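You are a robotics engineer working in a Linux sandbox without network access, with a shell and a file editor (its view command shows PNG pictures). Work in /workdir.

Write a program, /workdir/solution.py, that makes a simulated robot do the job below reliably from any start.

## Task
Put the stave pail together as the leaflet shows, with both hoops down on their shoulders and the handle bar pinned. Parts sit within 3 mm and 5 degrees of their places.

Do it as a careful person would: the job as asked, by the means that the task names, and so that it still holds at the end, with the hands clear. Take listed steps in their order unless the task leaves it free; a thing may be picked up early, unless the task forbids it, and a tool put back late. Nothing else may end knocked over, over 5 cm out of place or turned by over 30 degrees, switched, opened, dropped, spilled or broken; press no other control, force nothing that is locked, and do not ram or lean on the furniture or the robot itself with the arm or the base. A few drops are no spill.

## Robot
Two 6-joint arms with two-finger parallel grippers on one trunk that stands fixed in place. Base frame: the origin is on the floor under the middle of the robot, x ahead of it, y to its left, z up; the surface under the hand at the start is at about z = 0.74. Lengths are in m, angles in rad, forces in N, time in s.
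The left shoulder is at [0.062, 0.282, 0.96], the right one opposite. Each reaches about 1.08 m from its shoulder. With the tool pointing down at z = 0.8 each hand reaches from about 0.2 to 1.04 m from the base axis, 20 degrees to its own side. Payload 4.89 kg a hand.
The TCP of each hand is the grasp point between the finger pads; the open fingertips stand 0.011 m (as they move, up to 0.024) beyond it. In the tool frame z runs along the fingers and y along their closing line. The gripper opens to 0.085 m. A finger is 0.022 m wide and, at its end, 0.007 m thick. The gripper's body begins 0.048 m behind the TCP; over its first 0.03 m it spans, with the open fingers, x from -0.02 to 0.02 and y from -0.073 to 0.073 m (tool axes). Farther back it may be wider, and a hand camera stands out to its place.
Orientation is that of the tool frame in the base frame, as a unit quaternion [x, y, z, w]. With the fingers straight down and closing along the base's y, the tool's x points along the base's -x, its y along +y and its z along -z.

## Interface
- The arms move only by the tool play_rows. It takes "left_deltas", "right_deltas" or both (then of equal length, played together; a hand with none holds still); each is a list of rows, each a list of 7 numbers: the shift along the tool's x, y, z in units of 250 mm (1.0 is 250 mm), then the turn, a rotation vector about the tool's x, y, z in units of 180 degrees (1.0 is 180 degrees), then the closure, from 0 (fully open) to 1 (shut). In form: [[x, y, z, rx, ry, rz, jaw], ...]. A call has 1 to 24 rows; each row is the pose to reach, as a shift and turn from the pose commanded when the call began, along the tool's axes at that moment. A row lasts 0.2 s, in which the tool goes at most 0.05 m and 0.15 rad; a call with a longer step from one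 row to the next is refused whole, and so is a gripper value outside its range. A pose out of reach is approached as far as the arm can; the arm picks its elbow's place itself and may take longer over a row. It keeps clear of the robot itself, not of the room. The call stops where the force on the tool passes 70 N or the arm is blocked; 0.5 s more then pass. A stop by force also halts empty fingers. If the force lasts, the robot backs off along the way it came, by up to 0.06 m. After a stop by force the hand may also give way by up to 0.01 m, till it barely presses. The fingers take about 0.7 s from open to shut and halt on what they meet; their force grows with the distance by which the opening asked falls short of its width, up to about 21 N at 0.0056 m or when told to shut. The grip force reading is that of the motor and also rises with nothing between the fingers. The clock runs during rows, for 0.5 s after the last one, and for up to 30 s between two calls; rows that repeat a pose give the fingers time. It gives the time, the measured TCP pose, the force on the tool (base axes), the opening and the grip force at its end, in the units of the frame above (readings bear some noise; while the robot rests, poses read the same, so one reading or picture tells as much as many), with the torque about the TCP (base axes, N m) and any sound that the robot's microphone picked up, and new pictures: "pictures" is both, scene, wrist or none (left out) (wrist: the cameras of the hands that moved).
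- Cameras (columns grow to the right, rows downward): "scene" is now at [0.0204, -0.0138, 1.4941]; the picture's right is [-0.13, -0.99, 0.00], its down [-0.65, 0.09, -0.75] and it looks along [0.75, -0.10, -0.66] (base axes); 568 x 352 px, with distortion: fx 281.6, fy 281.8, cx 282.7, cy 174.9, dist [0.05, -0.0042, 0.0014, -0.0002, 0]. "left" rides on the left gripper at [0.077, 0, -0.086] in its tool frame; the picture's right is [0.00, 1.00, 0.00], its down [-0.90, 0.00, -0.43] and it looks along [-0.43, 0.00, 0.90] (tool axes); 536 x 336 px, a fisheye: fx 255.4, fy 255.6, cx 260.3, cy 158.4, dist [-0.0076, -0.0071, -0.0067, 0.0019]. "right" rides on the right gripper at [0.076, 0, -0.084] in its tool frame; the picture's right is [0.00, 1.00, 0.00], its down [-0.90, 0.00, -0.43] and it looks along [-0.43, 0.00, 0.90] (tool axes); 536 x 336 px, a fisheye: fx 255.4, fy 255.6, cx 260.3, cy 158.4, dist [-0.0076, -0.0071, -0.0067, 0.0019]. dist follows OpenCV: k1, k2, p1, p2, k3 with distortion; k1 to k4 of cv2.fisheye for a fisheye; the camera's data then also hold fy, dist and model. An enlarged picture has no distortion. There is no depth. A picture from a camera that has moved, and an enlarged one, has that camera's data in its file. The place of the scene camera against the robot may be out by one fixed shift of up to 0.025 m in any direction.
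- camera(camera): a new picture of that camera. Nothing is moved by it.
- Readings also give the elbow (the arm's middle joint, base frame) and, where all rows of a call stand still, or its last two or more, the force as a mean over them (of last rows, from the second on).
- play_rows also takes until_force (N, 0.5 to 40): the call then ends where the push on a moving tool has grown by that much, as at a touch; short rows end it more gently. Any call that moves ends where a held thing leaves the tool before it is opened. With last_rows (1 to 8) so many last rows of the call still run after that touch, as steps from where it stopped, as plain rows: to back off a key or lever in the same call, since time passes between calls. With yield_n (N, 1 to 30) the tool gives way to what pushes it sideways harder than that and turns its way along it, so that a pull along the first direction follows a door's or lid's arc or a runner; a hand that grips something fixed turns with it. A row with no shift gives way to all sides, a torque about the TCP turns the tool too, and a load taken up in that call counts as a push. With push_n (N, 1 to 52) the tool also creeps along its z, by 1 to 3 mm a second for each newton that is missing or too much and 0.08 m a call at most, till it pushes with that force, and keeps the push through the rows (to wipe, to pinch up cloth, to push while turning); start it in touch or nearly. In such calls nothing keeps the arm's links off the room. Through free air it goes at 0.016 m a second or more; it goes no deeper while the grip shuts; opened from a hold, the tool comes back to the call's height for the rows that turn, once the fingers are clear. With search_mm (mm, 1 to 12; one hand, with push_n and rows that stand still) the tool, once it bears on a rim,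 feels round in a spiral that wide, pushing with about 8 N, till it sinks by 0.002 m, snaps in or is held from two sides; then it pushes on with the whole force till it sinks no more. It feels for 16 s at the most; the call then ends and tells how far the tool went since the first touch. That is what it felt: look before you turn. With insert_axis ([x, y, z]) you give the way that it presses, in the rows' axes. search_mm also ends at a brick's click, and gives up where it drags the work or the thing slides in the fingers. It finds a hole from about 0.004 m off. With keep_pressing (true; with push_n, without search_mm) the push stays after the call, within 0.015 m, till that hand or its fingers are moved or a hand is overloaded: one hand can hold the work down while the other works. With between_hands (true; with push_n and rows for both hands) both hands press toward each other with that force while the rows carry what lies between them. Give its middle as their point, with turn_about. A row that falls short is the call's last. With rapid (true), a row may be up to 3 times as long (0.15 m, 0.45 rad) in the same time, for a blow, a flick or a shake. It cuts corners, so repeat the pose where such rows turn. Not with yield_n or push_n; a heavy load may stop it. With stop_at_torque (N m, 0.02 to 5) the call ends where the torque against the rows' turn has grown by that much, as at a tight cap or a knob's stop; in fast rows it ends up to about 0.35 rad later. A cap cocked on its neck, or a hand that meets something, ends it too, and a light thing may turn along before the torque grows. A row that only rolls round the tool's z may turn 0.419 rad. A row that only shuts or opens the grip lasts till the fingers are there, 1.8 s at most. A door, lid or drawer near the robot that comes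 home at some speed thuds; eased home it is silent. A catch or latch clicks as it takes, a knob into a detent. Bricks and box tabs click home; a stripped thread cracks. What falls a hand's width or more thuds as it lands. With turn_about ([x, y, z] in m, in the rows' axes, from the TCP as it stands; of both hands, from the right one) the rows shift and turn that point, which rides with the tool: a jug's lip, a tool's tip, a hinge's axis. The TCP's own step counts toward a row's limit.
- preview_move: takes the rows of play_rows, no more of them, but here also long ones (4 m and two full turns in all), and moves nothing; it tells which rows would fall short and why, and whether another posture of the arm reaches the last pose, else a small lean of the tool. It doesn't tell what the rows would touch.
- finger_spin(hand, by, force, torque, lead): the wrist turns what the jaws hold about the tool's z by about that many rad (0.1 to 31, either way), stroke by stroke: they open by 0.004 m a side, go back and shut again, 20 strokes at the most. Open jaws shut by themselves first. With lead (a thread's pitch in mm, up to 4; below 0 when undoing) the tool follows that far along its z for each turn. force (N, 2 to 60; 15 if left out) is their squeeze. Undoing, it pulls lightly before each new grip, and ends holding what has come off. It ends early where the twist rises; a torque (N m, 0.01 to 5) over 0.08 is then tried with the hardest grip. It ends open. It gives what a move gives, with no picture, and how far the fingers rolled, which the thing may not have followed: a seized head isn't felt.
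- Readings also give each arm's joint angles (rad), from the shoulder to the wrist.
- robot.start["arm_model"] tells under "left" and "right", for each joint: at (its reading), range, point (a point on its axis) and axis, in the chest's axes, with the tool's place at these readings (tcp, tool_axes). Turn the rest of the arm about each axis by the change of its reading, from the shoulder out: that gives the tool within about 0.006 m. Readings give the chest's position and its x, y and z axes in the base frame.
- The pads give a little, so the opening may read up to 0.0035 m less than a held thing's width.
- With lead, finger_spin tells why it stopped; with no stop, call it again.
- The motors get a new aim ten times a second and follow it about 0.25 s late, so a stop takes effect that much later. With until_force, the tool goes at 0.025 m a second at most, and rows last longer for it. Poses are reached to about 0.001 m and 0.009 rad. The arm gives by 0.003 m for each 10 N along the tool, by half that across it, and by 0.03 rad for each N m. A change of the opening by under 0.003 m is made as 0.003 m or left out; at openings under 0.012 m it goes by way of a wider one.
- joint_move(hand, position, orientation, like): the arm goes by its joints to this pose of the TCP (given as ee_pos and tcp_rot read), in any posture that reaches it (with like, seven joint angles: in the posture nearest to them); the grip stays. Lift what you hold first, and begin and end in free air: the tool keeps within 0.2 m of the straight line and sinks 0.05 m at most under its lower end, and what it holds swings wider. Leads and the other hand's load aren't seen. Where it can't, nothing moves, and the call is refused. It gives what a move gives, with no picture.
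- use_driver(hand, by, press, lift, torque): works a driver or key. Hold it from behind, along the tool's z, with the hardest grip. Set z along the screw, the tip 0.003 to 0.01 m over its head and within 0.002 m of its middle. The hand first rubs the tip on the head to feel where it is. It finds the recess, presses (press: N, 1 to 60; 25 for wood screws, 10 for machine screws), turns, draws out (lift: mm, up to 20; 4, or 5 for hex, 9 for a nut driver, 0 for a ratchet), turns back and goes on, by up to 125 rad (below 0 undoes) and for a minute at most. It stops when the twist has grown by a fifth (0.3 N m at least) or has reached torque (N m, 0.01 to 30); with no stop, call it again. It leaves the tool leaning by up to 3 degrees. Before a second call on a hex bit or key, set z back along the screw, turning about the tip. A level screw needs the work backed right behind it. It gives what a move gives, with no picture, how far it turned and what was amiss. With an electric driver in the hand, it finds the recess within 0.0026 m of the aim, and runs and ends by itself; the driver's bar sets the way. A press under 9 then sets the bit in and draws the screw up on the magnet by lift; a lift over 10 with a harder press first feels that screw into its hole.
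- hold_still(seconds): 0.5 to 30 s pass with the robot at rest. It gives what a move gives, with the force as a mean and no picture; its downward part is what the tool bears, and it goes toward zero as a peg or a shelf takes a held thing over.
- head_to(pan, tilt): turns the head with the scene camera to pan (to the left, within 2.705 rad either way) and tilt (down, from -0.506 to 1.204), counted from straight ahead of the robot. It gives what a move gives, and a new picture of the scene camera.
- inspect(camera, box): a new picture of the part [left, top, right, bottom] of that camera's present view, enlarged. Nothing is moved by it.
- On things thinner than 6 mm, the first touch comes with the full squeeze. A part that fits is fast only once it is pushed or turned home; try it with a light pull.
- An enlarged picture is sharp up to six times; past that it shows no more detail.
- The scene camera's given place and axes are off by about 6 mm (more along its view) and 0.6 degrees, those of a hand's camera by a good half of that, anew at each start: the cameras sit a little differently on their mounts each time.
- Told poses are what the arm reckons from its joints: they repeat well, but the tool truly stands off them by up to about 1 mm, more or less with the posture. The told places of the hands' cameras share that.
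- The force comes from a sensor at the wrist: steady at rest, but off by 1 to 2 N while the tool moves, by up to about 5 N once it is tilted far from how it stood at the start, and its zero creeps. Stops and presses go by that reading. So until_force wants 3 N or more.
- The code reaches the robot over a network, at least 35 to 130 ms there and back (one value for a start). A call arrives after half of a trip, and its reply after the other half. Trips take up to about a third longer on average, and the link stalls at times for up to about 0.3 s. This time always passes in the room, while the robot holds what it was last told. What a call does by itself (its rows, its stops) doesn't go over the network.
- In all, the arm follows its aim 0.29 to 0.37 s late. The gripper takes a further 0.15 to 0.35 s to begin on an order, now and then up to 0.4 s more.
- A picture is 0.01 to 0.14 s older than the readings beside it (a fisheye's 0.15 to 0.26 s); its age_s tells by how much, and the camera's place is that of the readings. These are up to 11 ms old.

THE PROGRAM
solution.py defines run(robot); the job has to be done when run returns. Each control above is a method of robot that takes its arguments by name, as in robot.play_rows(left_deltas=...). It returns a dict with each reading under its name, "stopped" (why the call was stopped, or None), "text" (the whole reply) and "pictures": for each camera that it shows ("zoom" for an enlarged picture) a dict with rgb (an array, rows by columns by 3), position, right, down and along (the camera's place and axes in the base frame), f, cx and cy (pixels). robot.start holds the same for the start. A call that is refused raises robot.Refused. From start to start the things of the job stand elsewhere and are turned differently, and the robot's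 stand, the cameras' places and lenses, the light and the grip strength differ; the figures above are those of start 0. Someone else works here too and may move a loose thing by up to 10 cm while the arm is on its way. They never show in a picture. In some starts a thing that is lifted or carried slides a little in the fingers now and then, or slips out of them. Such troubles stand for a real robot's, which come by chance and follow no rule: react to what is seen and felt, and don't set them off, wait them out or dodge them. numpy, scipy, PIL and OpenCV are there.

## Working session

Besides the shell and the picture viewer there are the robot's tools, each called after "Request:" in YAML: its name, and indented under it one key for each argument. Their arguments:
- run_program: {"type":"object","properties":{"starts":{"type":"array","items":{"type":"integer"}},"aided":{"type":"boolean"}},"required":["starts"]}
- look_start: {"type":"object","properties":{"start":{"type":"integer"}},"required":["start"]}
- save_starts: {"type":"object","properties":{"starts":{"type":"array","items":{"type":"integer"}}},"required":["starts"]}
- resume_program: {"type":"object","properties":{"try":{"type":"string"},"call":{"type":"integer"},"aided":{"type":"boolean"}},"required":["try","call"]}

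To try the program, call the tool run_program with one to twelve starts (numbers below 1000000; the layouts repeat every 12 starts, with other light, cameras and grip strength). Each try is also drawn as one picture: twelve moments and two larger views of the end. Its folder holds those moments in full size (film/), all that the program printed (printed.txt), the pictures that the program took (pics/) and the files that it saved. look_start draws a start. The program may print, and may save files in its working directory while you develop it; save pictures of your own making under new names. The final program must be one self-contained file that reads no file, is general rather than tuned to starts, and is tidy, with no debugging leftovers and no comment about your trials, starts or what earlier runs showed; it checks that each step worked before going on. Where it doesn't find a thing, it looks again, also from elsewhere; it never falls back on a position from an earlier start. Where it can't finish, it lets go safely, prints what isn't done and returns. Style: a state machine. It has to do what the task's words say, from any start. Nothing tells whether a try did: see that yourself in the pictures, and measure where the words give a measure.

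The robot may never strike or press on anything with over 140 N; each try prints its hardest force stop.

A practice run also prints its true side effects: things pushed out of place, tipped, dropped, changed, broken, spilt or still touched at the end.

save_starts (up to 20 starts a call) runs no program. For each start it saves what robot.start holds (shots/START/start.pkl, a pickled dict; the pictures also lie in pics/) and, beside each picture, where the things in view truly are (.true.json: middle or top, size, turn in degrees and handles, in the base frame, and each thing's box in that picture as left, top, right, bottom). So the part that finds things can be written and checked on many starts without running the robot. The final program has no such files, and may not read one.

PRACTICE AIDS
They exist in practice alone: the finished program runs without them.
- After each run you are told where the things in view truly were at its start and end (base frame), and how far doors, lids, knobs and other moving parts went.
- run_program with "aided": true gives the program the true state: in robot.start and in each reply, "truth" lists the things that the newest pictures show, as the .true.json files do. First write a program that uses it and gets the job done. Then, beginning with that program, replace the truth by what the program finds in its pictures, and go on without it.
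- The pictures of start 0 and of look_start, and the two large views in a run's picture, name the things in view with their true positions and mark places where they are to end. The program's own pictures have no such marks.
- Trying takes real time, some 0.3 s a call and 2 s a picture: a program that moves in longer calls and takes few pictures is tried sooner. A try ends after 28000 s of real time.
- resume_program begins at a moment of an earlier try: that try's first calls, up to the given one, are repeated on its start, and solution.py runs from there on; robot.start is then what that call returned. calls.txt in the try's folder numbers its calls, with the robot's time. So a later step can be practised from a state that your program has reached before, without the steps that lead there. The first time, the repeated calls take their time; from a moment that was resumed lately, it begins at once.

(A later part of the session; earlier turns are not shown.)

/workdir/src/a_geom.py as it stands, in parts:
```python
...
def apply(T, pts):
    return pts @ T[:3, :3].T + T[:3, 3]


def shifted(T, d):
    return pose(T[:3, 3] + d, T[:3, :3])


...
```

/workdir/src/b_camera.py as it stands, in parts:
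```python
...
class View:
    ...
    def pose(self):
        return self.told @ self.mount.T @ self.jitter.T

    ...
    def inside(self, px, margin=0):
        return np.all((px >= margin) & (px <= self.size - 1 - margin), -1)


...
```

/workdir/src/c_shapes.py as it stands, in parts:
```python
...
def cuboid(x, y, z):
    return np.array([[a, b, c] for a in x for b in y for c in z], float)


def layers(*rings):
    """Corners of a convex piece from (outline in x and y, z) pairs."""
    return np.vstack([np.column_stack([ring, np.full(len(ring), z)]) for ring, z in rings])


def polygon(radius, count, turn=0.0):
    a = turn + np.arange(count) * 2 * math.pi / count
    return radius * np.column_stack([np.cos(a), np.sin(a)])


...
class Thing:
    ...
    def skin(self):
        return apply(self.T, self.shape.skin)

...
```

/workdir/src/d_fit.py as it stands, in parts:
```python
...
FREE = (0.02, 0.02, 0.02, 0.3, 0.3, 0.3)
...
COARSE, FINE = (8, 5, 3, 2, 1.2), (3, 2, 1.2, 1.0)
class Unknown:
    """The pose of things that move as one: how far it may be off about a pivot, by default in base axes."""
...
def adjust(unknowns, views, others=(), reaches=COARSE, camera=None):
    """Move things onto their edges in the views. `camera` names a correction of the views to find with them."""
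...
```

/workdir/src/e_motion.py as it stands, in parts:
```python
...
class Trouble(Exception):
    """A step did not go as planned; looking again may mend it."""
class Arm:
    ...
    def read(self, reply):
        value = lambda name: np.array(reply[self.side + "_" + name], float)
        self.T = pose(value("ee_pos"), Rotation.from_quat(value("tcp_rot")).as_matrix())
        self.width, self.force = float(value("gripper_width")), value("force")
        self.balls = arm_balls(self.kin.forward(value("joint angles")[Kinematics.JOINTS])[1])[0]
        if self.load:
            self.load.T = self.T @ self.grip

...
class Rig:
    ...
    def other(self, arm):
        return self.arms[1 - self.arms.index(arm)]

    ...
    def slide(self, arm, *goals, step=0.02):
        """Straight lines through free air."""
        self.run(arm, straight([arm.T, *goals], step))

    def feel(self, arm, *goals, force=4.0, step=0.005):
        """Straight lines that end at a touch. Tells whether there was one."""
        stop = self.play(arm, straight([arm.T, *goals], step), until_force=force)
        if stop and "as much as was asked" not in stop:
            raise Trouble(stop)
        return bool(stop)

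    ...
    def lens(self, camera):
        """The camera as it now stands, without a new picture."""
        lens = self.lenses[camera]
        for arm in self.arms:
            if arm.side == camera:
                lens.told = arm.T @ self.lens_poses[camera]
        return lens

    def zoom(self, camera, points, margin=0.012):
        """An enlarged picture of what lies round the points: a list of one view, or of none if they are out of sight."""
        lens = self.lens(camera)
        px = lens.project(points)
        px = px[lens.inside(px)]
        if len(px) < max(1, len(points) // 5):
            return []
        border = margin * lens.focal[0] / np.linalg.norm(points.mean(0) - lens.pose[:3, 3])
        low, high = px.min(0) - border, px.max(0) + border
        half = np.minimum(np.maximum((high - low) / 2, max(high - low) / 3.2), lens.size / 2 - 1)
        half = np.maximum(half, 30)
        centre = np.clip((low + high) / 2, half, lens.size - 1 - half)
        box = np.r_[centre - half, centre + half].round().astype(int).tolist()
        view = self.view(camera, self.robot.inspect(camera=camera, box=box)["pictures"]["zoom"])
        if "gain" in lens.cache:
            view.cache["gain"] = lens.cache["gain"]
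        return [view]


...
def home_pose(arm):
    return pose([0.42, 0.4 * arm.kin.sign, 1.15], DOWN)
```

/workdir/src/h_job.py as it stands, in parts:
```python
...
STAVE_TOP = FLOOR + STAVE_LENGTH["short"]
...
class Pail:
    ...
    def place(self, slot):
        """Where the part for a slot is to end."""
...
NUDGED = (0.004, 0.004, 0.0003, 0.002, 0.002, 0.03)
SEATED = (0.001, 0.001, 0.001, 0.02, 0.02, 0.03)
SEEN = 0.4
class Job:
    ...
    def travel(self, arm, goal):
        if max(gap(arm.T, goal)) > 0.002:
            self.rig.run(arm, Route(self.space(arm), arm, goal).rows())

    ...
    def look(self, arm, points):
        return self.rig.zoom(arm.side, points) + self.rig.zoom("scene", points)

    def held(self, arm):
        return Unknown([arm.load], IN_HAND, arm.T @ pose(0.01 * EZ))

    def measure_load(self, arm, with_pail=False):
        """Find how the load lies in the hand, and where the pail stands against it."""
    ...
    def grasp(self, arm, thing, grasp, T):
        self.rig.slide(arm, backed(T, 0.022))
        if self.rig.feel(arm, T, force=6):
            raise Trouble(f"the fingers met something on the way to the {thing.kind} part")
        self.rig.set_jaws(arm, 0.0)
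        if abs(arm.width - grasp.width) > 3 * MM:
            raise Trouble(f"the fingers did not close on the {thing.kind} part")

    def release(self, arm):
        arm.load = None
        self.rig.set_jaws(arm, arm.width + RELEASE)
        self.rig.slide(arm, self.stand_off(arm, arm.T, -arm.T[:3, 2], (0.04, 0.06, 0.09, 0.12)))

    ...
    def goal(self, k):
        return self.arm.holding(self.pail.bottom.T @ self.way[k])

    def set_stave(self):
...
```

```bash
cd /workdir; cat src/f_grasp.py
```

```text
from e_motion import *  # dev

# ------------------------------------------------------------------- grasps

class Grasp:
    """The tool's pose in a part's frame. With a `final` grasp the part can be put in its place."""

    def __init__(self, tip, along, closing, width, cost, final):
        self.T = pose(tip - along * fingertip(width), np.column_stack([np.cross(closing, along), closing, along]))
        self.width, self.cost, self.final = width, cost, final


def both_ways(tip, along, closing, width, cost, final=False):
    return [Grasp(np.asarray(tip, float), along, side * closing, width, cost, final) for side in (1, -1)]


def degrees(*angles):
    return [math.radians(a) * side for a in angles for side in ((1, -1) if a else (1,))]


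def stave_grasps(kind):
    top, long = STAVE_LENGTH[kind], kind == "long"
    thick = STAVE_RADII - APOTHEM
    wide = 2 * STAVE_RADII * math.sin(FACET / 2) - 0.4 * MM
    weight = 0.455 * top
    grasps = []
    for tilt in degrees(0, 15, 30, 45, 60, 75, 90):
        along = np.array([math.sin(tilt), 0, -math.cos(tilt)])
        reach = (15 if long else 13 - 3 * abs(math.sin(2 * tilt))) * MM
        for aside in np.array([0, 4, -4, 8, -8]) * MM:
            centre = np.array([aside, thick[2] / 2, top - (22 if long else 14) * MM])
            grasps += both_ways(centre + reach * along, along, EY, thick[2], 1.2 * tilt ** 2 + 50 * abs(aside), True)
    for lean in degrees(0, 15, 30, 45):
        for face in (1, -1):
            along = np.array([0, face * math.cos(lean), math.sin(lean)])
            for z in np.array([22, 55, 70, 100] if long else [15, 30, 55, 65]) * MM:
                for deep in np.array([10, 7, 5, 3, 0.5]) * MM:
                    cost = 12 * abs(z - weight) + lean ** 2 + 150 * max(7 * MM - deep, 0)
                    grasps += both_ways([0, 7 * MM + face * (deep - 11 * MM * abs(math.sin(lean))), z], along, EX,
                                        wide[np.searchsorted(SHOULDERS, z)], cost)
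        along = np.array([0, math.sin(lean), -math.cos(lean)])
        grasps += both_ways([0, 5 * MM, top - 12 * MM] + 10 * MM * along, along, EX, wide[2], 1 + lean ** 2)
    for lean in degrees(0, 15, 30, 45, 60, 90, 120, 135, 150, 165) + [math.pi]:
        along = np.array([math.cos(lean), 0, math.sin(lean)])
        for section, z in enumerate(np.array([20, 65, 106][:2 + long]) * MM):
            for deep in np.array([12, 4, -4]) * MM:
                if math.sin(lean) > -0.8 and (abs(math.sin(lean)) < 0.6 or section == 0):
                    cost = 12 * abs(z - weight) + 50 * (12 * MM - deep)
                    grasps += both_ways([0, thick[section] / 2, z] + deep * along, along, EY, thick[section], cost)
    return grasps


PINCH = {"wide": 11 * MM, "narrow": 9 * MM}


def rim_grasps(radius, height, depth, faces):
    grasps = []
    for out in map(heading, np.arange(24) * math.pi / 12):
        for face in faces:
            for tilt in degrees(0, 20):
                along = -face * EZ * math.cos(tilt) + np.cross(EZ, out) * math.sin(tilt)
                z = height / 2 + face * (height / 2 - depth + 11 * MM * abs(math.sin(tilt)))
                grasps += both_ways((radius - MM) * out + z * EZ, along, out, 2 * MM, 8 * tilt ** 2, True)
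    return grasps


def bar_grasps():
    grasps = []
    for face in (1, -1):
        for tilt in degrees(0, 20, 40):
            along = np.array([math.sin(tilt), 0, -face * math.cos(tilt)])
            z = -face * (4.5 * MM - 11 * MM * abs(math.sin(tilt)))
            x = BAR_NECK - 12 * MM * math.cos(tilt)
            grasps += both_ways([x, 0, z], along, EY, 30 * MM, 3 * tilt ** 2, True)
    for closing, down in ((EY, EZ), (EY, -EZ), (EZ, EY), (EZ, -EY)):
        for tilt in degrees(0, 30):
            for x in (0.0, -0.03, 0.03, 0.06):
                tip = x * EX + (4.5 * MM - 11 * MM * abs(math.sin(tilt))) * down
                grasps += both_ways(tip, down * math.cos(tilt) + EX * math.sin(tilt), closing, BAR_SIDE,
                                    10 * abs(x) + tilt ** 2)
    return grasps


def pin_grasps():
    grasps = []
    for out in map(heading, np.arange(24) * math.pi / 12):
        closing = np.cross(EZ, out)
        grasps += both_ways((PIN_SHAFT + 15 * MM) * EZ, -EZ, closing, 2 * PIN_HEAD_R, 0.0, True)
        for tilt, deep in itertools.product(np.radians([35, 45, 55, 65, 75]), (5.2 * MM, 4 * MM)):
            tip = (11 * MM * math.cos(tilt) - deep) * out + (PIN_SHAFT + 3 * MM + 11 * MM * math.sin(tilt)) * EZ
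            grasps += both_ways(tip, -out * math.sin(tilt) - EZ * math.cos(tilt), closing, 2 * PIN_HEAD_R,
                                300 * (5.2 * MM - deep), True)
    return grasps


GRASPS = {kind: stave_grasps(kind) for kind in STAVE_LENGTH}
GRASPS.update({kind: rim_grasps(*HOOPS[kind], PINCH[kind], (1, -1)) for kind in HOOPS})
GRASPS.update(bottom=rim_grasps(RIM, RIM_TOP, 12 * MM, (1,)), bar=bar_grasps(), pin=pin_grasps())


# ------------------------------------------------------------------ planning

class Seat:
    """A place for a part, and the poses by which the part gets there; the first lies in free air."""

    def __init__(self, name, way, cost=0.0):
        self.name, self.way, self.cost = name, np.array(way), cost


class Choice:
    def __init__(self, cost, **fields):
        self.cost = cost
        self.__dict__.update(fields)


def cheapest(options, examine, bound=math.inf, patience=40):
    """The best choice among (least cost, option) pairs, which `examine` turns into a choice or into None."""
    best = None
    for floor, option in sorted(options, key=lambda pair: pair[0]):
        patience -= best is not None
        if floor >= bound or patience < 0:
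            break
        choice = examine(option)
        if choice and floor + choice.cost < bound:
            best = choice
            bound = best.cost = floor + choice.cost
    return best


def tightness(clearance):
    """What a small clearance costs."""
    return math.inf if clearance < 1.2 * MM else max(0.0, 7 * MM - clearance) ** 2 / (3 * MM) ** 2


def strain(q):
    """What awkward postures cost: a nearly straight elbow, a wrist near its limits."""
    over = lambda value, limit: np.maximum(value - limit, 0)
    return (3 * over(-q[..., 2], -0.5) + over(np.abs(q[..., 4] - math.pi / 2), 0.5) + 0.04 * np.abs(q[..., 5])
            + 2 * over(np.abs(q[..., 5]), 2.8) + over(np.abs(q[..., 1] + q[..., 2] - q[..., 3]), 0.8))


def backed(T, distance):
    return T @ pose(-distance * EZ)


def covered(space, thing):
    """Whether something lies on the thing."""
    near = space.points[space.tree.query_ball_point(thing.middle, thing.shape.radius + 0.03)]
    near = near[near[:, 2] > thing.skin[:, 2].min() + 0.008]
    lifted = [thing.shape.depths(apply(inv(shifted(thing.T, up * EZ)), near)).min(1) for up in (0, 0.006, 0.014, 0.03)]
    return ((np.min(lifted[1:], 0) < -2.5 * MM) & (lifted[0] > -1.5 * MM)).sum() > 5


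def pick_options(world, arm, thing, grasps):
    """The grasps that the arm reaches from above, with what they cost."""
    T = thing.T @ np.array([g.T for g in grasps])
    q, ok = arm.kin.inverse(T)
    ok &= (T[:, 2, 2] < -0.3) & arm.kin.inverse(backed(T, 0.05))[1] & arm.kin.inverse(pose(0.03 * EZ) @ T)[1]
    cost = strain(q) + 1.5 * (1 + T[:, 2, 2])
    return [(cost[k] + grasps[k].cost, grasps[k]) for k in np.nonzero(ok)[0]]


def examine_pick(space, arm, thing, grasp):
    T = thing.T @ grasp.T
    corners = apply(T, gripper_corners(grasp.width + 8 * MM))
    if space.world.room_gaps(corners).min() < 1.3 * MM:
        return None
    closed = min(space.hand_gap(T, grasp.width, 7 * MM), space.hand_gap(shifted(T, 0.025 * EZ), grasp.width, 7 * MM))
    if closed < 1.2 * MM or space.arm_gaps(arm.kin, arm.joints(T), OPEN)[0] < 0.012:
        return None

    def examine(play):
        gaps = [space.hand_gap(backed(T, back), grasp.width + play, 7 * MM) for back in (0, 0.02, 0.05)]
        return Choice(tightness(min(closed, *gaps)), arm=arm, thing=thing, grasp=grasp, opening=grasp.width + play)

    return cheapest([(0.0, 20 * MM), (0.3, 13 * MM), (1.5, 8 * MM)], examine)


RELEASE = 9 * MM


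def plan_seat(space, arm, shape, grip, width, seats, bound=math.inf):
    """The best seat for a part that the tool holds with the pose `grip` in the part's frame."""
    def examine(seat):
        tools = seat.way @ grip
        if space.load_gap(shape, seat.way[0]) < 6 * MM:
            return None
        if space.arm_gaps(arm.kin, arm.kin.inverse(tools)[0], width).min() < 0.012:
            return None
        gaps = [space.hand_gap(T, width, 7 * MM) for T in tools[:-1]]
        gaps += [space.hand_gap(backed(tools[-1], back), width + RELEASE, 7 * MM) for back in (0, 0.03)]
        gaps.append(space.world.room_gaps(apply(tools[-1], gripper_corners(width))).min() + 4 * MM)
        return Choice(tightness(min(gaps)) / 2, seat=seat)

    options = []
    ends = np.array([[seat.way[0] @ grip, seat.way[-1] @ grip, backed(seat.way[-1] @ grip, 0.04)] for seat in seats])
    q, ok = arm.kin.inverse(ends)
    for seat, rows, fine in zip(seats, q.reshape(-1, 3, 6), ok.reshape(-1, 3)):
        if fine.all() and np.ptp(rows, axis=0).max() < 1.0:
            options.append((seat.cost + strain(rows).max(), seat))
    return cheapest(options, examine, bound, 8)


def hands_apart(giving, taking):
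    """The least clearance between two grippers on one part, as the second comes and the first leaves."""
    near = gripper_skin(round(giving.width / MM) + 10)
    gaps = [gripper_gaps(apply(inv(backed(taking.T, a)) @ backed(giving.T, b), near[::3]), taking.width + 20 * MM).min()
            for a, b in ((0, 0), (0.04, 0), (0, 0.04))]
    return min(gaps)


def takers(space, arm, thing, seats):
    """The final grasps with which the arm could seat the thing, best first."""
    found = []
    for grasp in sorted((g for g in GRASPS[thing.kind] if g.final), key=lambda g: g.cost):
        if len(found) >= 12:
            break
        seating = plan_seat(space, arm, thing.shape, grasp.T, grasp.width, seats)
        if seating:
            found.append((grasp.cost + seating.cost, grasp))
    return sorted(found, key=lambda pair: pair[0])


RELAY = 4.0


def plan_fetch(world, arms, things, seats, absent=()):
    """The best thing to take next, with which arm and grasp, be it straight to a seat or by way of the other hand."""
    best = None
    spaces = {thing: Space(world, [thing, *absent]) for thing in things}
    things = [thing for thing in things if not covered(spaces[thing], thing)]
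    for relay, thing, arm in itertools.product((False, True), things, arms):
        space, bound = spaces[thing], best.cost if best else math.inf
        options = pick_options(world, arm, thing, [g for g in GRASPS[thing.kind] if g.final != relay])
        options = [(cost + relay * RELAY, grasp) for cost, grasp in options if cost + relay * RELAY < bound]
        seconds = takers(space, arms[1 - arms.index(arm)], thing, seats) if relay and options else []

        def examine(grasp):
            pick = examine_pick(space, arm, thing, grasp)
            if pick and relay:
                rest = next((cost for cost, second in seconds if hands_apart(grasp, second) > 8 * MM), math.inf)
            else:
                seating = pick and plan_seat(space, arm, thing.shape, grasp.T, grasp.width, seats)
                rest = seating.cost if seating else math.inf
            if pick:
                pick.cost += rest
            return pick

        if seconds or not relay:
            best = cheapest(options, examine, bound) or best
    return best


def plan_relay(world, giver, taker, seats, places):
    """Where the giver should hold out its load, and how the taker should grasp it."""
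    thing = giver.load
    space = Space(world, [thing])
    giving = Choice(0, T=inv(giver.grip), width=giver.width)
    turns = Rotation.random(1500, random_state=0).as_matrix()
    held = np.array([[pose(place - R @ thing.shape.middle, R) for R in turns] for place in places]).reshape(-1, 4, 4)

    def postures(arm, T):
        q, ok = arm.kin.inverse(T)
        return q, np.where(ok & arm.kin.inverse(backed(T, 0.07))[1], strain(q) + 2 * (1 + T[:, 2, 2]) ** 2, math.inf)

    first, first_cost = postures(giver, held @ giving.T)
    first_cost += 0.1 * np.abs(first - giver.joints(giver.T)).sum(1)

    def examine(grasp):
        apart = hands_apart(giving, grasp)
        second, second_cost = postures(taker, held @ grasp.T)
        total = first_cost + second_cost
        for k in np.argsort(total)[:40 * (apart > 5 * MM)]:
            stance = Choice(0, T=held[k] @ giving.T, width=giver.width, balls=arm_balls(giver.kin.forward(first[k])[1])[0])
            if (total[k] < math.inf and space.gaps(giver.kin, first[k], OPEN, apply(giver.grip, thing.shape.sparse))[0] >= MARGIN
                    and space.gaps(taker.kin, second[k], OPEN)[0] >= MARGIN
                    and Space(World(), beside=stance).arm_gaps(taker.kin, second[k], OPEN) >= 0.02):
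                return Choice(total[k] + tightness(apart / 2), held=held[k], grasp=grasp)
        return None

    return cheapest(takers(space, taker, thing, seats), examine, patience=5)
```

```bash
cd /workdir; cat src/h_job.py dev/devrun.py dev/common.py dev/show.py solution.py
```

```text
from f_grasp import *  # dev

# --------------------------------------------------------------------- pail

LONG_SLOTS, FAR_SLOTS, NEAR_SLOTS = (0, 6), (7, 8, 9, 10, 11), (1, 2, 3, 4, 5)
STEPS = [("long", LONG_SLOTS), ("short", FAR_SLOTS), ("short", NEAR_SLOTS),
         ("wide", ("wide",)), ("narrow", ("narrow",)), ("bar", ("bar",)), ("pin", ("pin",))]
STAVE_TOP = FLOOR + STAVE_LENGTH["short"]
HOOP_Z = {"wide": FLOOR + SHOULDERS[0], "narrow": FLOOR + SHOULDERS[1]}
BAR_Y = STAVE_RADII[2] + 1.5 * MM + BAR_NECK


class Pail:
    """The bottom and the parts put on it so far. The bottom's y points to the left long stave."""

    def __init__(self, bottom):
        self.bottom = bottom
        self.parts = {}

    @property
    def members(self):
        return [self.bottom, *self.parts.values()]

    def next_step(self):
        for kind, slots in STEPS:
            free = [slot for slot in slots if slot not in self.parts]
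            if free:
                return kind, free
        return None, []

    def place(self, slot):
        """Where the part for a slot is to end."""
        T = self.bottom.T
        if slot in HOOPS:
            return T @ pose(HOOP_Z[slot] * EZ)
        if slot == "bar":
            return T @ pose([0, BAR_Y, FLOOR + EYE_Z], rot(-math.pi / 2 * EZ))
        if slot == "pin":
            return pose(apply(self.parts["bar"].T, BAR_HOLE * EX) + (BAR_SIDE / 2 - PIN_SHAFT) * EZ, T[:3, :3])
        return T @ turned(slot * FACET * EZ) @ pose([0, APOTHEM + 0.4 * MM, FLOOR])

    def stave_seats(self, slot, free):
        T = self.place(slot)
        hover = T @ pose(19 * MM * EZ)
        beside = [self.parts.get((slot + side) % FACETS) for side in (1, -1)]
        cost = 3.0 * (all(beside) and len(free) > 1) + 1.0 * (not any(p and p.kind == "long" for p in beside))
        starts = [(hover @ pose([0, 0.025, 0.006]), 0.4), (hover @ pose(0.115 * EZ), 0.8)]
        if not any(beside):
            starts.append((hover @ pose(0.012 * EZ), 0.0))
        for side, part in zip((1, -1), beside):
            if any(beside) and not part:
                starts.append((self.place(slot + 0.5 * side) @ pose(0.027 * EZ), 0.0))
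        return [Seat(slot, [start, hover, T], cost + extra) for start, extra in starts]

    def seats(self, kind, free):
        if kind in STAVE_LENGTH:
            return [seat for slot in free for seat in self.stave_seats(slot, free)]
        T = self.place(kind)
        if kind == "bar":
            travel = BAR_Y + BAR_END + STAVE_RADII[2]
            ends = [T, T @ turned(math.pi * EX)]
            return [Seat(kind, [end @ pose(-(travel + back) * EX) for back in (0.015, 0.004)] + [end]) for end in ends]
        ends = [T @ turned(k * math.pi / 12 * EZ) for k in range(24)]
        if kind == "pin":
            return [Seat(kind, [shifted(end, (PIN_SHAFT + up) * EZ) for up in (0.02, 0.004)] + [end]) for end in ends]
        height = HOOPS[kind][1]
        heights = [FLOOR + STAVE_LENGTH["long"] + 0.012, STAVE_TOP + 0.004, STAVE_TOP + 0.0035 + PINCH[kind] - height]
        ends += [end @ pose(height * EZ, rot(math.pi * EX)) for end in ends]
        return [Seat(kind, [shifted(end, (z - HOOP_Z[kind]) * EZ) for z in heights]) for end in ends]


# ------------------------------------------------------------- state machine

IN_HAND = (0.004, 0.0005, 0.004, 0.02, 0.08, 0.02)
NUDGED = (0.004, 0.004, 0.0003, 0.002, 0.002, 0.03)
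SEATED = (0.001, 0.001, 0.001, 0.02, 0.02, 0.03)
SEEN = 0.4


class Job:
    """Each state is a method that does one step and gives the next state."""

    def __init__(self, robot):
        self.rig = Rig(robot)
        self.world = World()
        self.pail = None
        self.plan = None
        self.arm = None

    def run(self):
        state = self.survey
        while state:
            state = state()

    # ---- helpers

    def space(self, arm, skip=()):
        return Space(self.world, [arm.load, *skip], self.rig.other(arm))

    def travel(self, arm, goal):
        if max(gap(arm.T, goal)) > 0.002:
            self.rig.run(arm, Route(self.space(arm), arm, goal).rows())

    def make_room(self, arm):
        other = self.rig.other(arm)
        self.travel(other, home_pose(other))

    def stand_off(self, arm, T, direction, distances):
        """The first pose along a direction that is well clear of the things, else the farthest that can be had."""
        space, best = self.space(arm), shifted(T, distances[0] * direction)
        carried = apply(arm.grip, arm.load.shape.sparse) if arm.load else None
        width = arm.width if arm.load else arm.opening
        before = -math.inf
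        for distance in distances:
            goal = shifted(T, distance * direction)
            clearance = space.gaps(arm.kin, arm.joints(goal), width, carried)[0][0]
            if not arm.reaches(goal) or clearance < min(before - MM, 5 * MM):
                break
            best, before = goal, clearance
            if clearance > 0.016:
                break
        return best

    def look(self, arm, points):
        return self.rig.zoom(arm.side, points) + self.rig.zoom("scene", points)

    def held(self, arm):
        return Unknown([arm.load], IN_HAND, arm.T @ pose(0.01 * EZ))

    def measure_load(self, arm, with_pail=False):
        """Find how the load lies in the hand, and where the pail stands against it."""
        load, points = arm.load, arm.load.skin[::20]
        unknowns = [self.held(arm)]
        if with_pail:
            points = np.vstack([points] + [t.skin[::100] for t in self.pail.members])
            unknowns.append(Unknown(self.pail.members, NUDGED))
        views = self.look(arm, points)
        adjust(unknowns, views, self.world.things, (6, 4, 2.5, 1.5, 1.2, 1.0), "jitter")
        arm.grip = inv(arm.T) @ load.T
        if load.score < SEEN:
            raise Trouble(f"the {load.kind} part is not seen in the hand")
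        return views

    def grasp(self, arm, thing, grasp, T):
        self.rig.slide(arm, backed(T, 0.022))
        if self.rig.feel(arm, T, force=6):
            raise Trouble(f"the fingers met something on the way to the {thing.kind} part")
        self.rig.set_jaws(arm, 0.0)
        if abs(arm.width - grasp.width) > 3 * MM:
            raise Trouble(f"the fingers did not close on the {thing.kind} part")

    def release(self, arm):
        arm.load = None
        self.rig.set_jaws(arm, arm.width + RELEASE)
        self.rig.slide(arm, self.stand_off(arm, arm.T, -arm.T[:3, 2], (0.04, 0.06, 0.09, 0.12)))

    def seats(self):
        return self.pail.seats(*self.pail.next_step())

    # ---- states

    def choose(self):
        kind, free = self.pail.next_step()
        if not kind:
            return self.finish
        loose = [t for t in self.world.of_kind(kind) if t not in self.pail.members]
        self.plan = plan_fetch(self.world, self.rig.arms, loose, self.seats())
        if not self.plan:
            raise Trouble(f"no {kind} part can be taken")
        self.arm = self.plan.arm
        return self.pick

    def pick(self):
        arm, thing, grasp = self.arm, self.plan.thing, self.plan.grasp
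        self.make_room(arm)
        arm.opening = self.plan.opening
        start = self.stand_off(arm, thing.T @ grasp.T, -(thing.T @ grasp.T)[:3, 2], (0.05, 0.08, 0.11, 0.14))
        self.travel(arm, start)
        views = self.look(arm, thing.skin[::20])
        adjust([Unknown([thing], (0.004, 0.004, 0.001, 0.01, 0.01, 0.08))], views, self.world.things, camera="jitter")
        if thing.score < SEEN:
            raise Trouble(f"the {thing.kind} part is not where it was")
        T = thing.T @ grasp.T
        self.rig.slide(arm, backed(T, gap(start, T)[0]))
        self.grasp(arm, thing, grasp, T)
        arm.load, arm.grip = thing, inv(grasp.T)
        self.rig.slide(arm, self.stand_off(arm, arm.T, EZ, (0.03, 0.06, 0.1, 0.14)))
        self.measure_load(arm)
        return self.carry if grasp.final else self.hand_over

    def hand_over(self):
        giver, taker, thing = self.arm, self.rig.other(self.arm), self.arm.load
        x = self.world.table[0, 0] + 0.1
        places = [np.array([x, self.pail.bottom.T[1, 3] + y, 1.02]) for y in (-0.17, 0.17)]
        relay = plan_relay(self.world, giver, taker, self.seats(), places)
        if not relay:
            raise Trouble("no way to hand the part over")
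        self.travel(giver, giver.holding(relay.held))
        taker.opening = relay.grasp.width + 20 * MM
        self.travel(taker, backed(thing.T @ relay.grasp.T, 0.06))
        views = self.look(giver, thing.skin[::20]) + self.rig.zoom(taker.side, thing.skin[::20])
        adjust([self.held(giver)], views, self.world.things, camera="jitter")
        giver.grip = inv(giver.T) @ thing.T
        T = thing.T @ relay.grasp.T
        self.rig.slide(taker, backed(T, 0.06))
        self.grasp(taker, thing, relay.grasp, T)
        giver.load, taker.load, taker.grip = None, thing, inv(relay.grasp.T)
        self.rig.set_jaws(giver, giver.width + 12 * MM)
        self.rig.slide(giver, backed(giver.T, 0.06))
        self.arm = taker
        self.make_room(taker)
        self.measure_load(taker)
        return self.carry

    def carry(self):
        arm = self.arm
        seating = plan_seat(Space(self.world, [arm.load]), arm, arm.load.shape, inv(arm.grip), arm.width, self.seats())
        if not seating:
            raise Trouble("the part can't be seated as it is held")
        self.way = inv(self.pail.bottom.T) @ seating.seat.way
        self.slot = seating.seat.name
        self.travel(arm, arm.holding(seating.seat.way[0]))
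        self.measure_load(arm, with_pail=True)
        return {"wide": self.lay_hoop, "narrow": self.lay_hoop, "bar": self.thread_bar, "pin": self.set_pin}.get(self.slot, self.set_stave)

    def goal(self, k):
        return self.arm.holding(self.pail.bottom.T @ self.way[k])

    def set_stave(self):
        arm, stave = self.arm, self.arm.load
        self.rig.slide(arm, self.goal(0), self.goal(1), step=0.01)
        self.measure_load(arm, with_pail=True)
        self.rig.feel(arm, self.goal(1), shifted(self.goal(2), -2 * MM * EZ), force=6)
        high = stave.T[2, 3] - self.pail.place(self.slot)[2, 3]
        if high > 2.5 * MM:
            raise Trouble("the stave stops short of the groove's floor")
        self.release(arm)
        views = self.look(arm, np.vstack([stave.skin[::20], self.pail.bottom.skin[::100]]))
        adjust([Unknown([stave], SEATED), Unknown(self.pail.members, NUDGED)], views, self.world.things, FINE, "jitter")
        self.pail.parts[self.slot] = stave
        return self.choose

    def lay_hoop(self):
        return None

    def thread_bar(self):
        return None

    def set_pin(self):
        return None

    def finish(self):
        return None
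"""Dev harness: logs, checkpoints for resume_program, oracle survey."""
import sys, os, time, pickle, traceback, glob, importlib
sys.path.insert(0,'/workdir/src'); sys.path.insert(0,'/workdir/dev')
import h_job, d_fit, e_motion
from h_job import *
np.set_printoptions(precision=4,suppress=True,linewidth=200)
LOG=None; T0=time.process_time()
def log(*a):
    global LOG
    if LOG is None: LOG=open('log.txt','a')
    print(*a,file=LOG,flush=True)
class Proxy:
    def __init__(s,robot,n=0): s.r=robot; s.n=n; s.start=robot.start; s.Refused=robot.Refused; s.clock=0; s.truth=None; s.last=None
    def __getattr__(s,name):
        if name.startswith('__'): raise AttributeError(name)
        f=getattr(s.r,name)
        def call(**k):
            s.n+=1; r=f(**k); s.clock=r.get('clock',s.clock)
            if r.get('truth'): s.truth=r['truth']
            if 'clock' in r: s.last=r
            if r.get('stopped'): log('   stop',s.n,r['stopped'][:150])
            snd=[l for l in r['text'].split('\n') if 'sound' in l or 'heard' in l or 'microphone' in l]
            if snd: log('   SOUND',s.n,snd)
            return r
        return call
def slim(v):
    import copy
    w=copy.copy(v); w.cache={k:x for k,x in v.cache.items() if k=='gain'}; return w
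View.__getstate__=lambda s:{**s.__dict__,'cache':{k:x for k,x in s.cache.items() if k=='gain'}}
def _thing_state(s): return {**s.__dict__,'shape':None if s.kind in SHAPES else s.shape}
def _thing_set(s,d): s.__dict__.update(d); s.shape=s.shape or SHAPES[s.kind]
Thing.__getstate__=_thing_state; Thing.__setstate__=_thing_set
Rig.__getstate__=lambda s:{**s.__dict__,'robot':None}
def mm(d): return (np.asarray(d)*1000).round(1)
def install(job):
    """log every adjust with pictures"""
    orig=d_fit.adjust
    def adj(unknowns,views,others=(),*a,**k):
        if not job.verbose: return orig(unknowns,views,others,*a,**k)
        n=job.rig.robot.n
        pickle.dump((unknowns,views,list(others),a,k),open(f'adj_{n:04d}.pkl','wb'))
        r=orig(unknowns,views,others,*a,**k)
        log(f'   adj {n}',len(views),'views',' | '.join(f'{u.things[0].kind} {mm(twist(u.start,u.pivot))} s={u.things[0].score:.2f} v={u.things[0].visible:.0f}' for u in unknowns))
        return r
    h_job.adjust=adj
class DevJob(Job):
    verbose=True
    def step(s,state):
        r=s.rig.robot
        pickle.dump((s,state.__name__),open(f'ck_{r.n:04d}.pkl','wb'))
        extra=''
        if state.__name__=='pick': p=s.plan; extra=f'{p.arm.side} {p.thing.kind} {p.thing.middle.round(3)} final={p.grasp.final} cost={p.cost:.1f} along={p.grasp.T[:3,2].round(2)} open={p.opening*1000:.0f}'
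        if state.__name__.startswith('set_'): extra=f'slot {s.slot}'
        log(f'[{r.n}] t={r.clock:.0f} cpu={time.process_time()-T0:.0f} {state.__name__} {extra}')
        return state()
def resume(robot,run,call,cls=DevJob):
    job,name=pickle.load(open(f'/workdir/runs/{run}/ck_{call:04d}.pkl','rb'))
    job.__class__=cls; job.rig.robot=Proxy(robot,call)
    return job,getattr(job,name)
def drive(job,state,until=None):
    install(job)
    try:
        while state and not (until and until(job,state)): state=job.step(state)
    except Exception: log(traceback.format_exc()); print(traceback.format_exc()[-900:])
    print(''.join(open('log.txt').readlines()[-6:])[-700:])
import sys,pickle,json,time; sys.path.insert(0,'/workdir/src'); sys.path.insert(0,'/workdir/dev')
from d_fit import *
from sheet import sheet
np.set_printoptions(precision=4,suppress=True,linewidth=160)
def toolT(p,h): return pose(p['state'][h+'_ee_pos'], Rotation.from_quat(p['state'][h+'_tcp_rot']).as_matrix())
_s=pickle.load(open('/workdir/shots/0/start.pkl','rb'))
KIN={h:Kinematics(_s['arm_model'][h],pose([0,0,0.96])) for h in('left','right')}
def balls(p): return [b for h in KIN for b in zip(arm_balls(KIN[h].forward(np.array(p['state'][h+'_joint angles'])[Kinematics.JOINTS])[1])[0],BALL_RADII)]
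def load(run):
    L=pickle.load(open(f'/workdir/runs/{run}/log.pkl','rb')); M={'left':Mount(0.004,0.007),'right':Mount(0.004,0.007),'scene':Mount(0.02,0.012)}
    V=[]
    for p in L:
        v=View(p,M[p['cam']],[(toolT(p,h),p['state'][h+'_gripper_width']) for h in ('left','right')],balls(p)); v.cam=p['cam']; v.tag=p['tag']; v.truth=p.get('truth'); v.state=p['state']; V.append(v)
    return V,M
def truth(i):
    seen={}
    for c in ['scene','left','right']:
        for t in json.load(open(f'/workdir/shots/{i}/pics/000_{c}.true.json'))['things']: seen[(t['name'],tuple(t['centre']))]=t
    return list(seen.values())
def ortho(v,z,xr=(1.3,0.2),yr=(0.9,-0.9),s=0.002):
    x=np.arange(xr[0],xr[1],-s); y=np.arange(yr[0],yr[1],-s)
    P=np.stack(np.broadcast_arrays(x[:,None],y[None,:],z),-1)
    return sample(v.rgb,v.project(P))
def save(im): cv2.imwrite('/workdir/v/a.png',np.ascontiguousarray(im[:,:,::-1]))

def draw(v,things,others=(),scale=1,col=None,img=None):
    im=cv2.resize(v.rgb if img is None else img,None,fx=scale,fy=scale,interpolation=cv2.INTER_CUBIC)
    m=cv2.resize(unmasked(v),im.shape[1::-1],interpolation=cv2.INTER_NEAREST); im[cv2.Canny(m,50,100)>0]=(255,0,255)
    for t in things:
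        for o in outlines(t,[v],list(things)+list(others)):
            s=o.support(); px=o.locate()[1]
            for p,q in zip(px,s):
                c=col or ((0,255,255) if q>0.5 else (0,0,255))
                x,y=((p+0.5)*scale-0.5).round().astype(int)
                im[y:y+1+2*(scale>1),x:x+1+2*(scale>1)]=c
    return im
KIND={'pail bottom':'bottom','short stave':'short','long stave':'long','wide hoop':'wide','narrow hoop':'narrow','handle bar':'bar'}
def from_truth(t):
    k=KIND[t['name']]; R=rot(EZ*math.radians(t['yaw']+(180 if 'stave' in t['name'] else 0)))
    return Thing(k,pose(np.array(t['centre'])-R@SHAPES[k].middle,R))
"""show.py RUN call[,call..] [height]: redo logged adjusts and draw them"""
import sys; sys.path.insert(0,'/workdir/dev')
from devrun import *
from common import draw,save
def panel(run,n,H=420,redo=True):
    unknowns,views,others,a,k=pickle.load(open(f'/workdir/runs/{run}/adj_{n:04d}.pkl','rb'))
    if redo: d_fit.adjust(unknowns,views,others,*a,**k)
    th=[t for u in unknowns for t in u.things]; ims=[]
    for v in views:
        im=draw(v,th,others,scale=2); ims.append(cv2.resize(im,(im.shape[1]*H//im.shape[0],H),interpolation=cv2.INTER_AREA))
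    im=np.hstack(ims); cv2.putText(im,str(n),(3,14),0,0.5,(255,255,0),1); return im
def grid(ims,W=1700):
    rows=[[]]
    for im in ims:
        if sum(i.shape[1] for i in rows[-1])+im.shape[1]>W and rows[-1]: rows.append([])
        rows[-1].append(im)
    rows=[np.hstack(r) for r in rows]; w=max(r.shape[1] for r in rows)
    return np.vstack([np.pad(r,((0,0),(0,w-r.shape[1]),(0,0))) for r in rows])
if __name__=='__main__':
    H=int(sys.argv[3]) if len(sys.argv)>3 else 420
    save(grid([panel(sys.argv[1],int(n),H) for n in sys.argv[2].split(',')]))
import sys
sys.path.insert(0,'/workdir/dev')
from devrun import *
def run(robot):
    job=DevJob(Proxy(robot))
    K,MT=pickle.load(open('/workdir/dev/oracle10.pkl','rb'))
    for c in MT: job.rig.mounts[c].T=MT[c]
    w=job.world; w.things=[Thing(k,T) for k,T in K]; w.table=np.array([[0.45,-0.62],[1.15,0.68]])
    b=w.of_kind('bottom')[0]; b.T=b.T@turned(EZ*(wrap(yaw_of(b.T),FACET)-yaw_of(b.T))); job.pail=Pail(b)
    for c in('left','right','scene'): balanced(job.rig.lenses[c])
    drive(job,job.choose)
```

```bash
cd /workdir; ls runs/012_start10 | head -80; cat runs/012_start10/log.txt | tail -50; ls v
```

```text
adj_0004.pkl
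adj_0011.pkl
adj_0014.pkl
adj_0017.pkl
adj_0022.pkl
adj_0026.pkl
adj_0033.pkl
adj_0038.pkl
adj_0047.pkl
adj_0050.pkl
adj_0053.pkl
adj_0058.pkl
adj_0062.pkl
adj_0069.pkl
adj_0072.pkl
adj_0075.pkl
adj_0080.pkl
adj_0084.pkl
adj_0091.pkl
adj_0094.pkl
adj_0097.pkl
adj_0102.pkl
adj_0106.pkl
adj_0113.pkl
adj_0116.pkl
adj_0119.pkl
adj_0124.pkl
adj_0128.pkl
adj_0135.pkl
adj_0139.pkl
adj_0142.pkl
adj_0147.pkl
adj_0151.pkl
adj_0158.pkl
adj_0162.pkl
adj_0165.pkl
calls.txt
ck_0000.pkl
ck_0011.pkl
ck_0014.pkl
ck_0022.pkl
ck_0033.pkl
ck_0047.pkl
ck_0050.pkl
ck_0058.pkl
ck_0069.pkl
ck_0072.pkl
ck_0080.pkl
ck_0091.pkl
ck_0094.pkl
ck_0102.pkl
ck_0113.pkl
ck_0116.pkl
ck_0124.pkl
ck_0135.pkl
ck_0139.pkl
ck_0147.pkl
ck_0158.pkl
ck_0162.pkl
film
film.png
log.txt
pics
printed.txt
solution.py
   adj 75 2 views short [-0.3  0.   0.7 -1.5 -8.7 -0.8] s=0.69 v=42 | bottom [ 0.1  0.2 -0.1 -0.3 -0.  -0.3] s=0.82 v=322
   stop 76 stopped in row 7 (right hand): the force on the tool changed by as much as was asked; the commanded pose now lies on the row's line, as far along as t
   adj 80 2 views short [ -0.1  -0.5  -0.2  -7.4 -16.1  -3.1] s=0.72 v=72 | bottom [-0.1 -0.1 -0.1  0.6 -0.8 -1.6] s=0.83 v=340
[80] t=109 cpu=8 choose 
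[80] t=109 cpu=11 pick left short [ 0.516 -0.17   0.8  ] final=True cost=0.4 along=[-0.26  0.   -0.97] open=30
   adj 84 2 views short [-0.1  0.1 -0.1  1.3  1.7  9.9] s=0.79 v=154
   adj 91 2 views short [-1.9  0.1  0.5 -3.9 11.3 -6.3] s=0.81 v=94
[91] t=129 cpu=11 carry 
   adj 94 2 views short [  1.2   0.1   0.8  -1.7 -15.4   3.2] s=0.70 v=46 | bottom [-0.6 -0.5  0.1  1.1  0.4 -3.6] s=0.82 v=306
[94] t=134 cpu=12 set_stave slot 11
   adj 97 2 views short [ 0.2  0.1  0.9 -2.6 -5.7  3. ] s=0.68 v=40 | bottom [0.2 0.2 0.1 0.5 0.1 1.4] s=0.81 v=316
   adj 102 2 views short [  0.8   0.2   0.    8.2 -12.9 -33.7] s=0.68 v=75 | bottom [-0.3 -0.1 -0.  -1.9 -0.5 -2. ] s=0.80 v=327
[102] t=143 cpu=12 choose 
[102] t=143 cpu=18 pick left short [0.813 0.123 0.8  ] final=True cost=1.1 along=[ 0.  0. -1.] open=30
   adj 106 2 views short [-0.   0.1  0.4  3.1  2.5 -3.3] s=0.80 v=205
   adj 113 2 views short [ 0.4  0.3 -0.3  1.5  1.   1.8] s=0.84 v=143
[113] t=160 cpu=18 carry 
   adj 116 2 views short [-1.7  0.1  1.7  2.1 -1.1 -0.6] s=0.71 v=141 | bottom [-0.4  0.6  0.1  0.5  0.2  0.5] s=0.76 v=303
[116] t=164 cpu=18 set_stave slot 8
   adj 119 2 views short [-0.3 -0.1  0.8  8.  -2.9 -4.1] s=0.61 v=74 | bottom [0.2 0.3 0.  0.  0.1 1.5] s=0.76 v=273
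   adj 124 2 views short [  0.3   0.1  -0.6  -1.3 -15.3  25. ] s=0.54 v=92 | bottom [-0.1  0.   0.1  0.8 -0.3 -1.6] s=0.69 v=312
[124] t=172 cpu=19 choose 
[124] t=172 cpu=23 pick right short [ 0.627 -0.144  0.8  ] final=True cost=1.1 along=[ 0.  0. -1.] open=30
   adj 128 2 views short [-0.2 -0.2  0.  -1.6 -2.1  8.2] s=0.84 v=202
   adj 135 2 views short [-1.   0.2  0.4 -2.7 -3.4 -6.1] s=0.82 v=146
[135] t=192 cpu=24 carry 
   adj 139 2 views short [  1.3   0.5   1.1 -13.8   2.6   8.3] s=0.80 v=141 | bottom [ 0.9 -1.3 -0.  -0.1  0.   0.2] s=0.76 v=285
[139] t=204 cpu=27 set_stave slot 9
   adj 142 2 views short [ 0.6  0.3 -0.7  7.2 -0.8  5.2] s=0.72 v=118 | bottom [ 0.   0.2 -0.   0.  -0.4 -0.4] s=0.76 v=328
   stop 143 stopped in row 7 (right hand): the force on the tool changed by as much as was asked; the commanded pose now lies on the row's line, as far along as t
   adj 147 2 views short [-0.1  0.1 -0.5 -3.7 -5.2 14.8] s=0.78 v=129 | bottom [ 0.5 -0.  -0.  -0.6 -0.5 -0.7] s=0.77 v=332
[147] t=212 cpu=27 choose 
[147] t=212 cpu=31 pick left short [0.875 0.187 0.8  ] final=True cost=1.6 along=[ 0.  0. -1.] open=30
   adj 151 2 views short [-0.5  0.3  0.4 -0.9 -1.2  2.4] s=0.78 v=206
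   adj 158 2 views short [ 0.1  0.3 -0.   6.7 -2.2 -5.4] s=0.82 v=157
[158] t=232 cpu=31 carry 
   adj 162 2 views short [ 1.5  0.   1.2 -5.6  3.5  2. ] s=0.81 v=110 | bottom [-1.   0.1  0.1  0.2  0.1  0.8] s=0.71 v=278
[162] t=239 cpu=32 set_stave slot 10
   adj 165 2 views short [  0.    0.1   1.4 -13.1  65.9   3.4] s=0.43 v=76 | bottom [-0.2 -0.   0.   0.5  0.   0.6] s=0.68 v=253
   stop 166 stopped in row 9 (left hand): the force on the tool changed by as much as was asked; the commanded pose now lies on the row's line, as far along as th
Traceback (most recent call last):
  File "/workdir/dev/devrun.py", line 63, in drive
    while state and not (until and until(job,state)): state=job.step(state)
                                                            ~~~~~~~~^^^^^^^
  File "/workdir/dev/devrun.py", line 55, in step
    return state()
  File "/workdir/src/h_job.py", line 236, in set_stave
    raise Trouble("the stave stops short of the groove's floor")
e_motion.Trouble: the stave stops short of the groove's floor

a.png
all.png
b.png
```

View /workdir/shots/10/pics/000_scene.png

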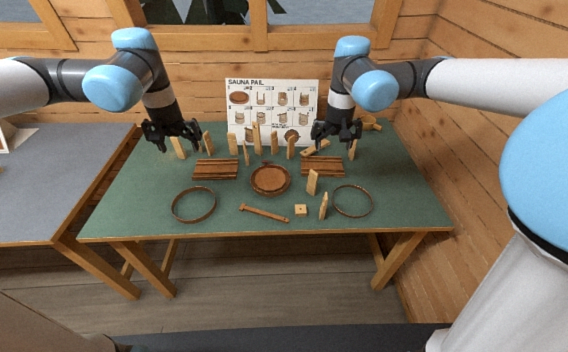

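```bash
cd /workdir; python - <<'EOF'
import re
p='src/e_motion.py'; s=open(p).read()
s=s.replace('''    return pose([0.42, 0.4 * arm.kin.sign, 1.15], DOWN)''','''    """Drawn back and aside, with the camera turned to the middle of the table."""
    return pose([0.42, 0.4 * arm.kin.sign, 1.13], rot(-0.8 * arm.kin.sign * EZ) @ rot(-0.15 * EY) @ DOWN)''')
s=s.replace('''        px = px[lens.inside(px)]
        if len(px)''','''        px = px[lens.inside(px) & ((points - lens.pose[:3, 3]) @ lens.pose[:3, 2] > 0)]
        if len(px)''')
open(p,'w').write(s)
p='src/h_job.py'; s=open(p).read()
a=s.index('    def look(self'); b=s.index('    def held(')
s=s[:a]+'''    def look(self, arm, points, context=np.zeros((0, 3))):
        """Enlarged views of the points from all cameras; the far ones take in the context too."""
        wide = np.vstack([points, context])
        return self.rig.zoom(arm.side, points) + self.rig.zoom("scene", wide) + self.rig.zoom(self.rig.other(arm).side, wide)

'''+s[b:]
a=s.index('    def measure_load('); b=s.index('    def grasp(')
s=s[:a]+'''    def measure_load(self, arm, with_pail=False):
        """Find how the load lies in the hand, and where the pail stands against it."""
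        load = arm.load
        unknowns = [self.held(arm)]
        if with_pail:
            unknowns.append(Unknown(self.pail.members, NUDGED))
            views = self.look(arm, np.vstack([load.skin[::20], self.pail.landmarks(load.kind)]), self.pail.points)
        else:
            views = self.look(arm, load.skin[::20])
        adjust(unknowns, views, self.world.things, (6, 4, 2.5, 1.5, 1.2, 1.0), "jitter")
        arm.grip = inv(arm.T) @ load.T
        if load.score < SEEN:
            raise Trouble(f"the {load.kind} part is not seen in the hand")
        return views

'''+s[b:]
s=s.replace('''    def next_step(self):''','''    @property
    def points(self):
        return np.vstack([t.skin[::60] for t in self.members])

    def landmarks(self, kind):
        """What a hand's camera should take in to line up a part of this kind."""
        if kind in STAVE_LENGTH:
            return self.bottom.skin[::200]
        if kind == "pin":
            return apply(self.parts["bar"].T, cuboid((0.03, BAR_END), (-0.02, 0.02), (0,)))
        return apply(self.bottom.T, layers((polygon(STAVE_RADII[2], 12), STAVE_TOP), (polygon(STAVE_RADII[2], 2, math.pi / 2), 0.19)))

    def next_step(self):''')
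a=s.index('    def set_stave(')
s=s[:a]+'''    def set_stave(self):
        arm, stave = self.arm, self.arm.load
        self.rig.slide(arm, self.goal(0), step=0.01)
        self.rig.feel(arm, self.goal(1), shifted(self.goal(2), -2 * MM * EZ), force=6)
        high = stave.T[2, 3] - self.pail.place(self.slot)[2, 3]
        if high > 2.5 * MM:
            raise Trouble("the stave stops short of the groove's floor")
        self.release(arm)
        stave.T = self.pail.place(self.slot)
        views = self.look(arm, np.vstack([stave.skin[::20], self.pail.landmarks(stave.kind)]), self.pail.points)
        adjust([Unknown([stave], SEATED), Unknown(self.pail.members, NUDGED)], views, self.world.things, FINE, "jitter")
        self.pail.parts[self.slot] = stave
        return self.choose

    def lay_hoop(self):
        arm, hoop = self.arm, self.arm.load
        self.rig.slide(arm, self.goal(0), step=0.01)
        if self.rig.feel(arm, self.goal(1)):
            raise Trouble("the hoop meets the long staves")
        self.measure_load(arm, with_pail=True)
        if self.rig.feel(arm, self.goal(1), self.goal(2)):
            raise Trouble("the hoop meets the short staves")
        self.release(arm)
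        hoop.T = self.pail.place(self.slot)
        views = self.look(arm, self.pail.points)
        adjust([Unknown([hoop], FREE), Unknown(self.pail.members, NUDGED)], views, self.world.things, COARSE, "jitter")
        self.pail.parts[self.slot] = hoop
        return self.choose

    def thread_bar(self):
        arm, bar = self.arm, self.arm.load
        self.rig.slide(arm, self.goal(0), self.goal(1), step=0.01)
        self.measure_load(arm, with_pail=True)
        across = self.way[1] @ pose((STAVE_RADII[2] + APOTHEM) * EX)
        self.way = [self.way[1], across, self.way[2]]
        if self.rig.feel(arm, self.goal(0), self.goal(1), force=3.5):
            raise Trouble("the bar sticks in the first hole")
        self.measure_load(arm, with_pail=True)
        if self.rig.feel(arm, self.goal(1), self.goal(2), force=3.5):
            raise Trouble("the bar sticks in the second hole")
        self.release(arm)
        views = self.look(arm, self.pail.points)
        adjust([Unknown([bar], FREE), Unknown(self.pail.members, NUDGED)], views, self.world.things, FINE, "jitter")
        self.pail.parts[self.slot] = bar
        return self.choose

    def set_pin(self):
        arm, pin = self.arm, self.arm.load
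        self.rig.slide(arm, self.goal(0), self.goal(1), step=0.01)
        self.measure_load(arm, with_pail=True)
        self.rig.feel(arm, self.goal(1), shifted(self.goal(2), -1 * MM * EZ), force=4)
        if pin.T[2, 3] - self.pail.place("pin")[2, 3] > 2.5 * MM:
            raise Trouble("the pin stops short")
        self.release(arm)
        views = self.look(arm, pin.skin[::20])
        adjust([Unknown([pin], FREE), Unknown(self.pail.members, NUDGED)], views, self.world.things, FINE, "jitter")
        self.pail.parts[self.slot] = pin
        return self.choose

    def finish(self):
        for arm in self.rig.arms:
            self.travel(arm, home_pose(arm))
        return None
'''
open(p,'w').write(s)
EOF
cat dev/oracle10.py
```

```text
from common import *
V,M=load('006_start10')
V7,M7=load('007_start10')
K,MT=pickle.load(open('cal007c.pkl','rb'))
for c in M: M[c].T=MT[c]
print([k for k,_ in K])
th=[Thing(k,T_) for k,T_ in K if k not in('short','long')]
for t in truth(10):
    if 'stave' in t['name'] and t['tilt']==0: th.append(from_truth(t))
H=V[:-1]
adjust([Unknown([t],(0.002,0.002,0.0005,0.003,0.003,0.02)) for t in th],H+[v for v in V7 if 'full' not in v.tag and not setattr(v,'mount',M[v.cam])],camera='mount')
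print({c:(twist(np.eye(4),M[c].T)*1000).round(1) for c in M})
best=[]
for a in range(0,360,15):
    for face in (1,-1):
        R=frame(heading(math.radians(a)),np.cross(face*EZ,heading(math.radians(a))))
        t=Thing('long',pose(np.array([0.891,-0.195,0.755])-R@SHAPES['long'].middle,R))
        if abs(wrap(math.radians(a+49),math.pi))<0.3: fit(t,H,th); fit(t,H,th); best.append((t.score,a,face,t))
best.sort(key=lambda b:-b[0]); print([(round(b[0],2),b[1],b[2]) for b in best[:8]]); th.append(best[0][3]); print(best[0][3].T,best[0][3].middle)
r=[t for t in th if t.kind=='rack']; print([t.T[:3,3] for t in r])
if len(r)<2:
    t=Thing('rack',pose([0.76,-0.2,0.74],rot(EZ*1.4))); 
    c=[]
    for x in (0.75,0.77):
        for y in (-0.21,-0.19):
            u=t.at(pose([x,y,0.74],rot(EZ*1.4))); fit(u,H,th,(20,12,8,5,3,2),FLAT); c.append(u)
    t=max(c,key=lambda u:u.score); print(t.score,t.T[:3,3]); th.append(t)
for t in th:
    if t.kind in('short','long') and t.T[2,2]>0.9: print(round(fit(t,H,th,spread=FLAT),2),end=' ')
print(np.round(adjust([Unknown([t],(1e-5,)*6) for t in th],V[-1:],reaches=(30,20,12,8,5,4),camera='mount'),2),(twist(np.eye(4),M['scene'].T)*1000).round(1))
pickle.dump(([(t.kind,t.T) for t in th],{c:M[c].T for c in M}),open('oracle10.pkl','wb'))
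sheet([draw(V[i],th) for i in (3,20,26)],'/workdir/v/a.png',3)
```

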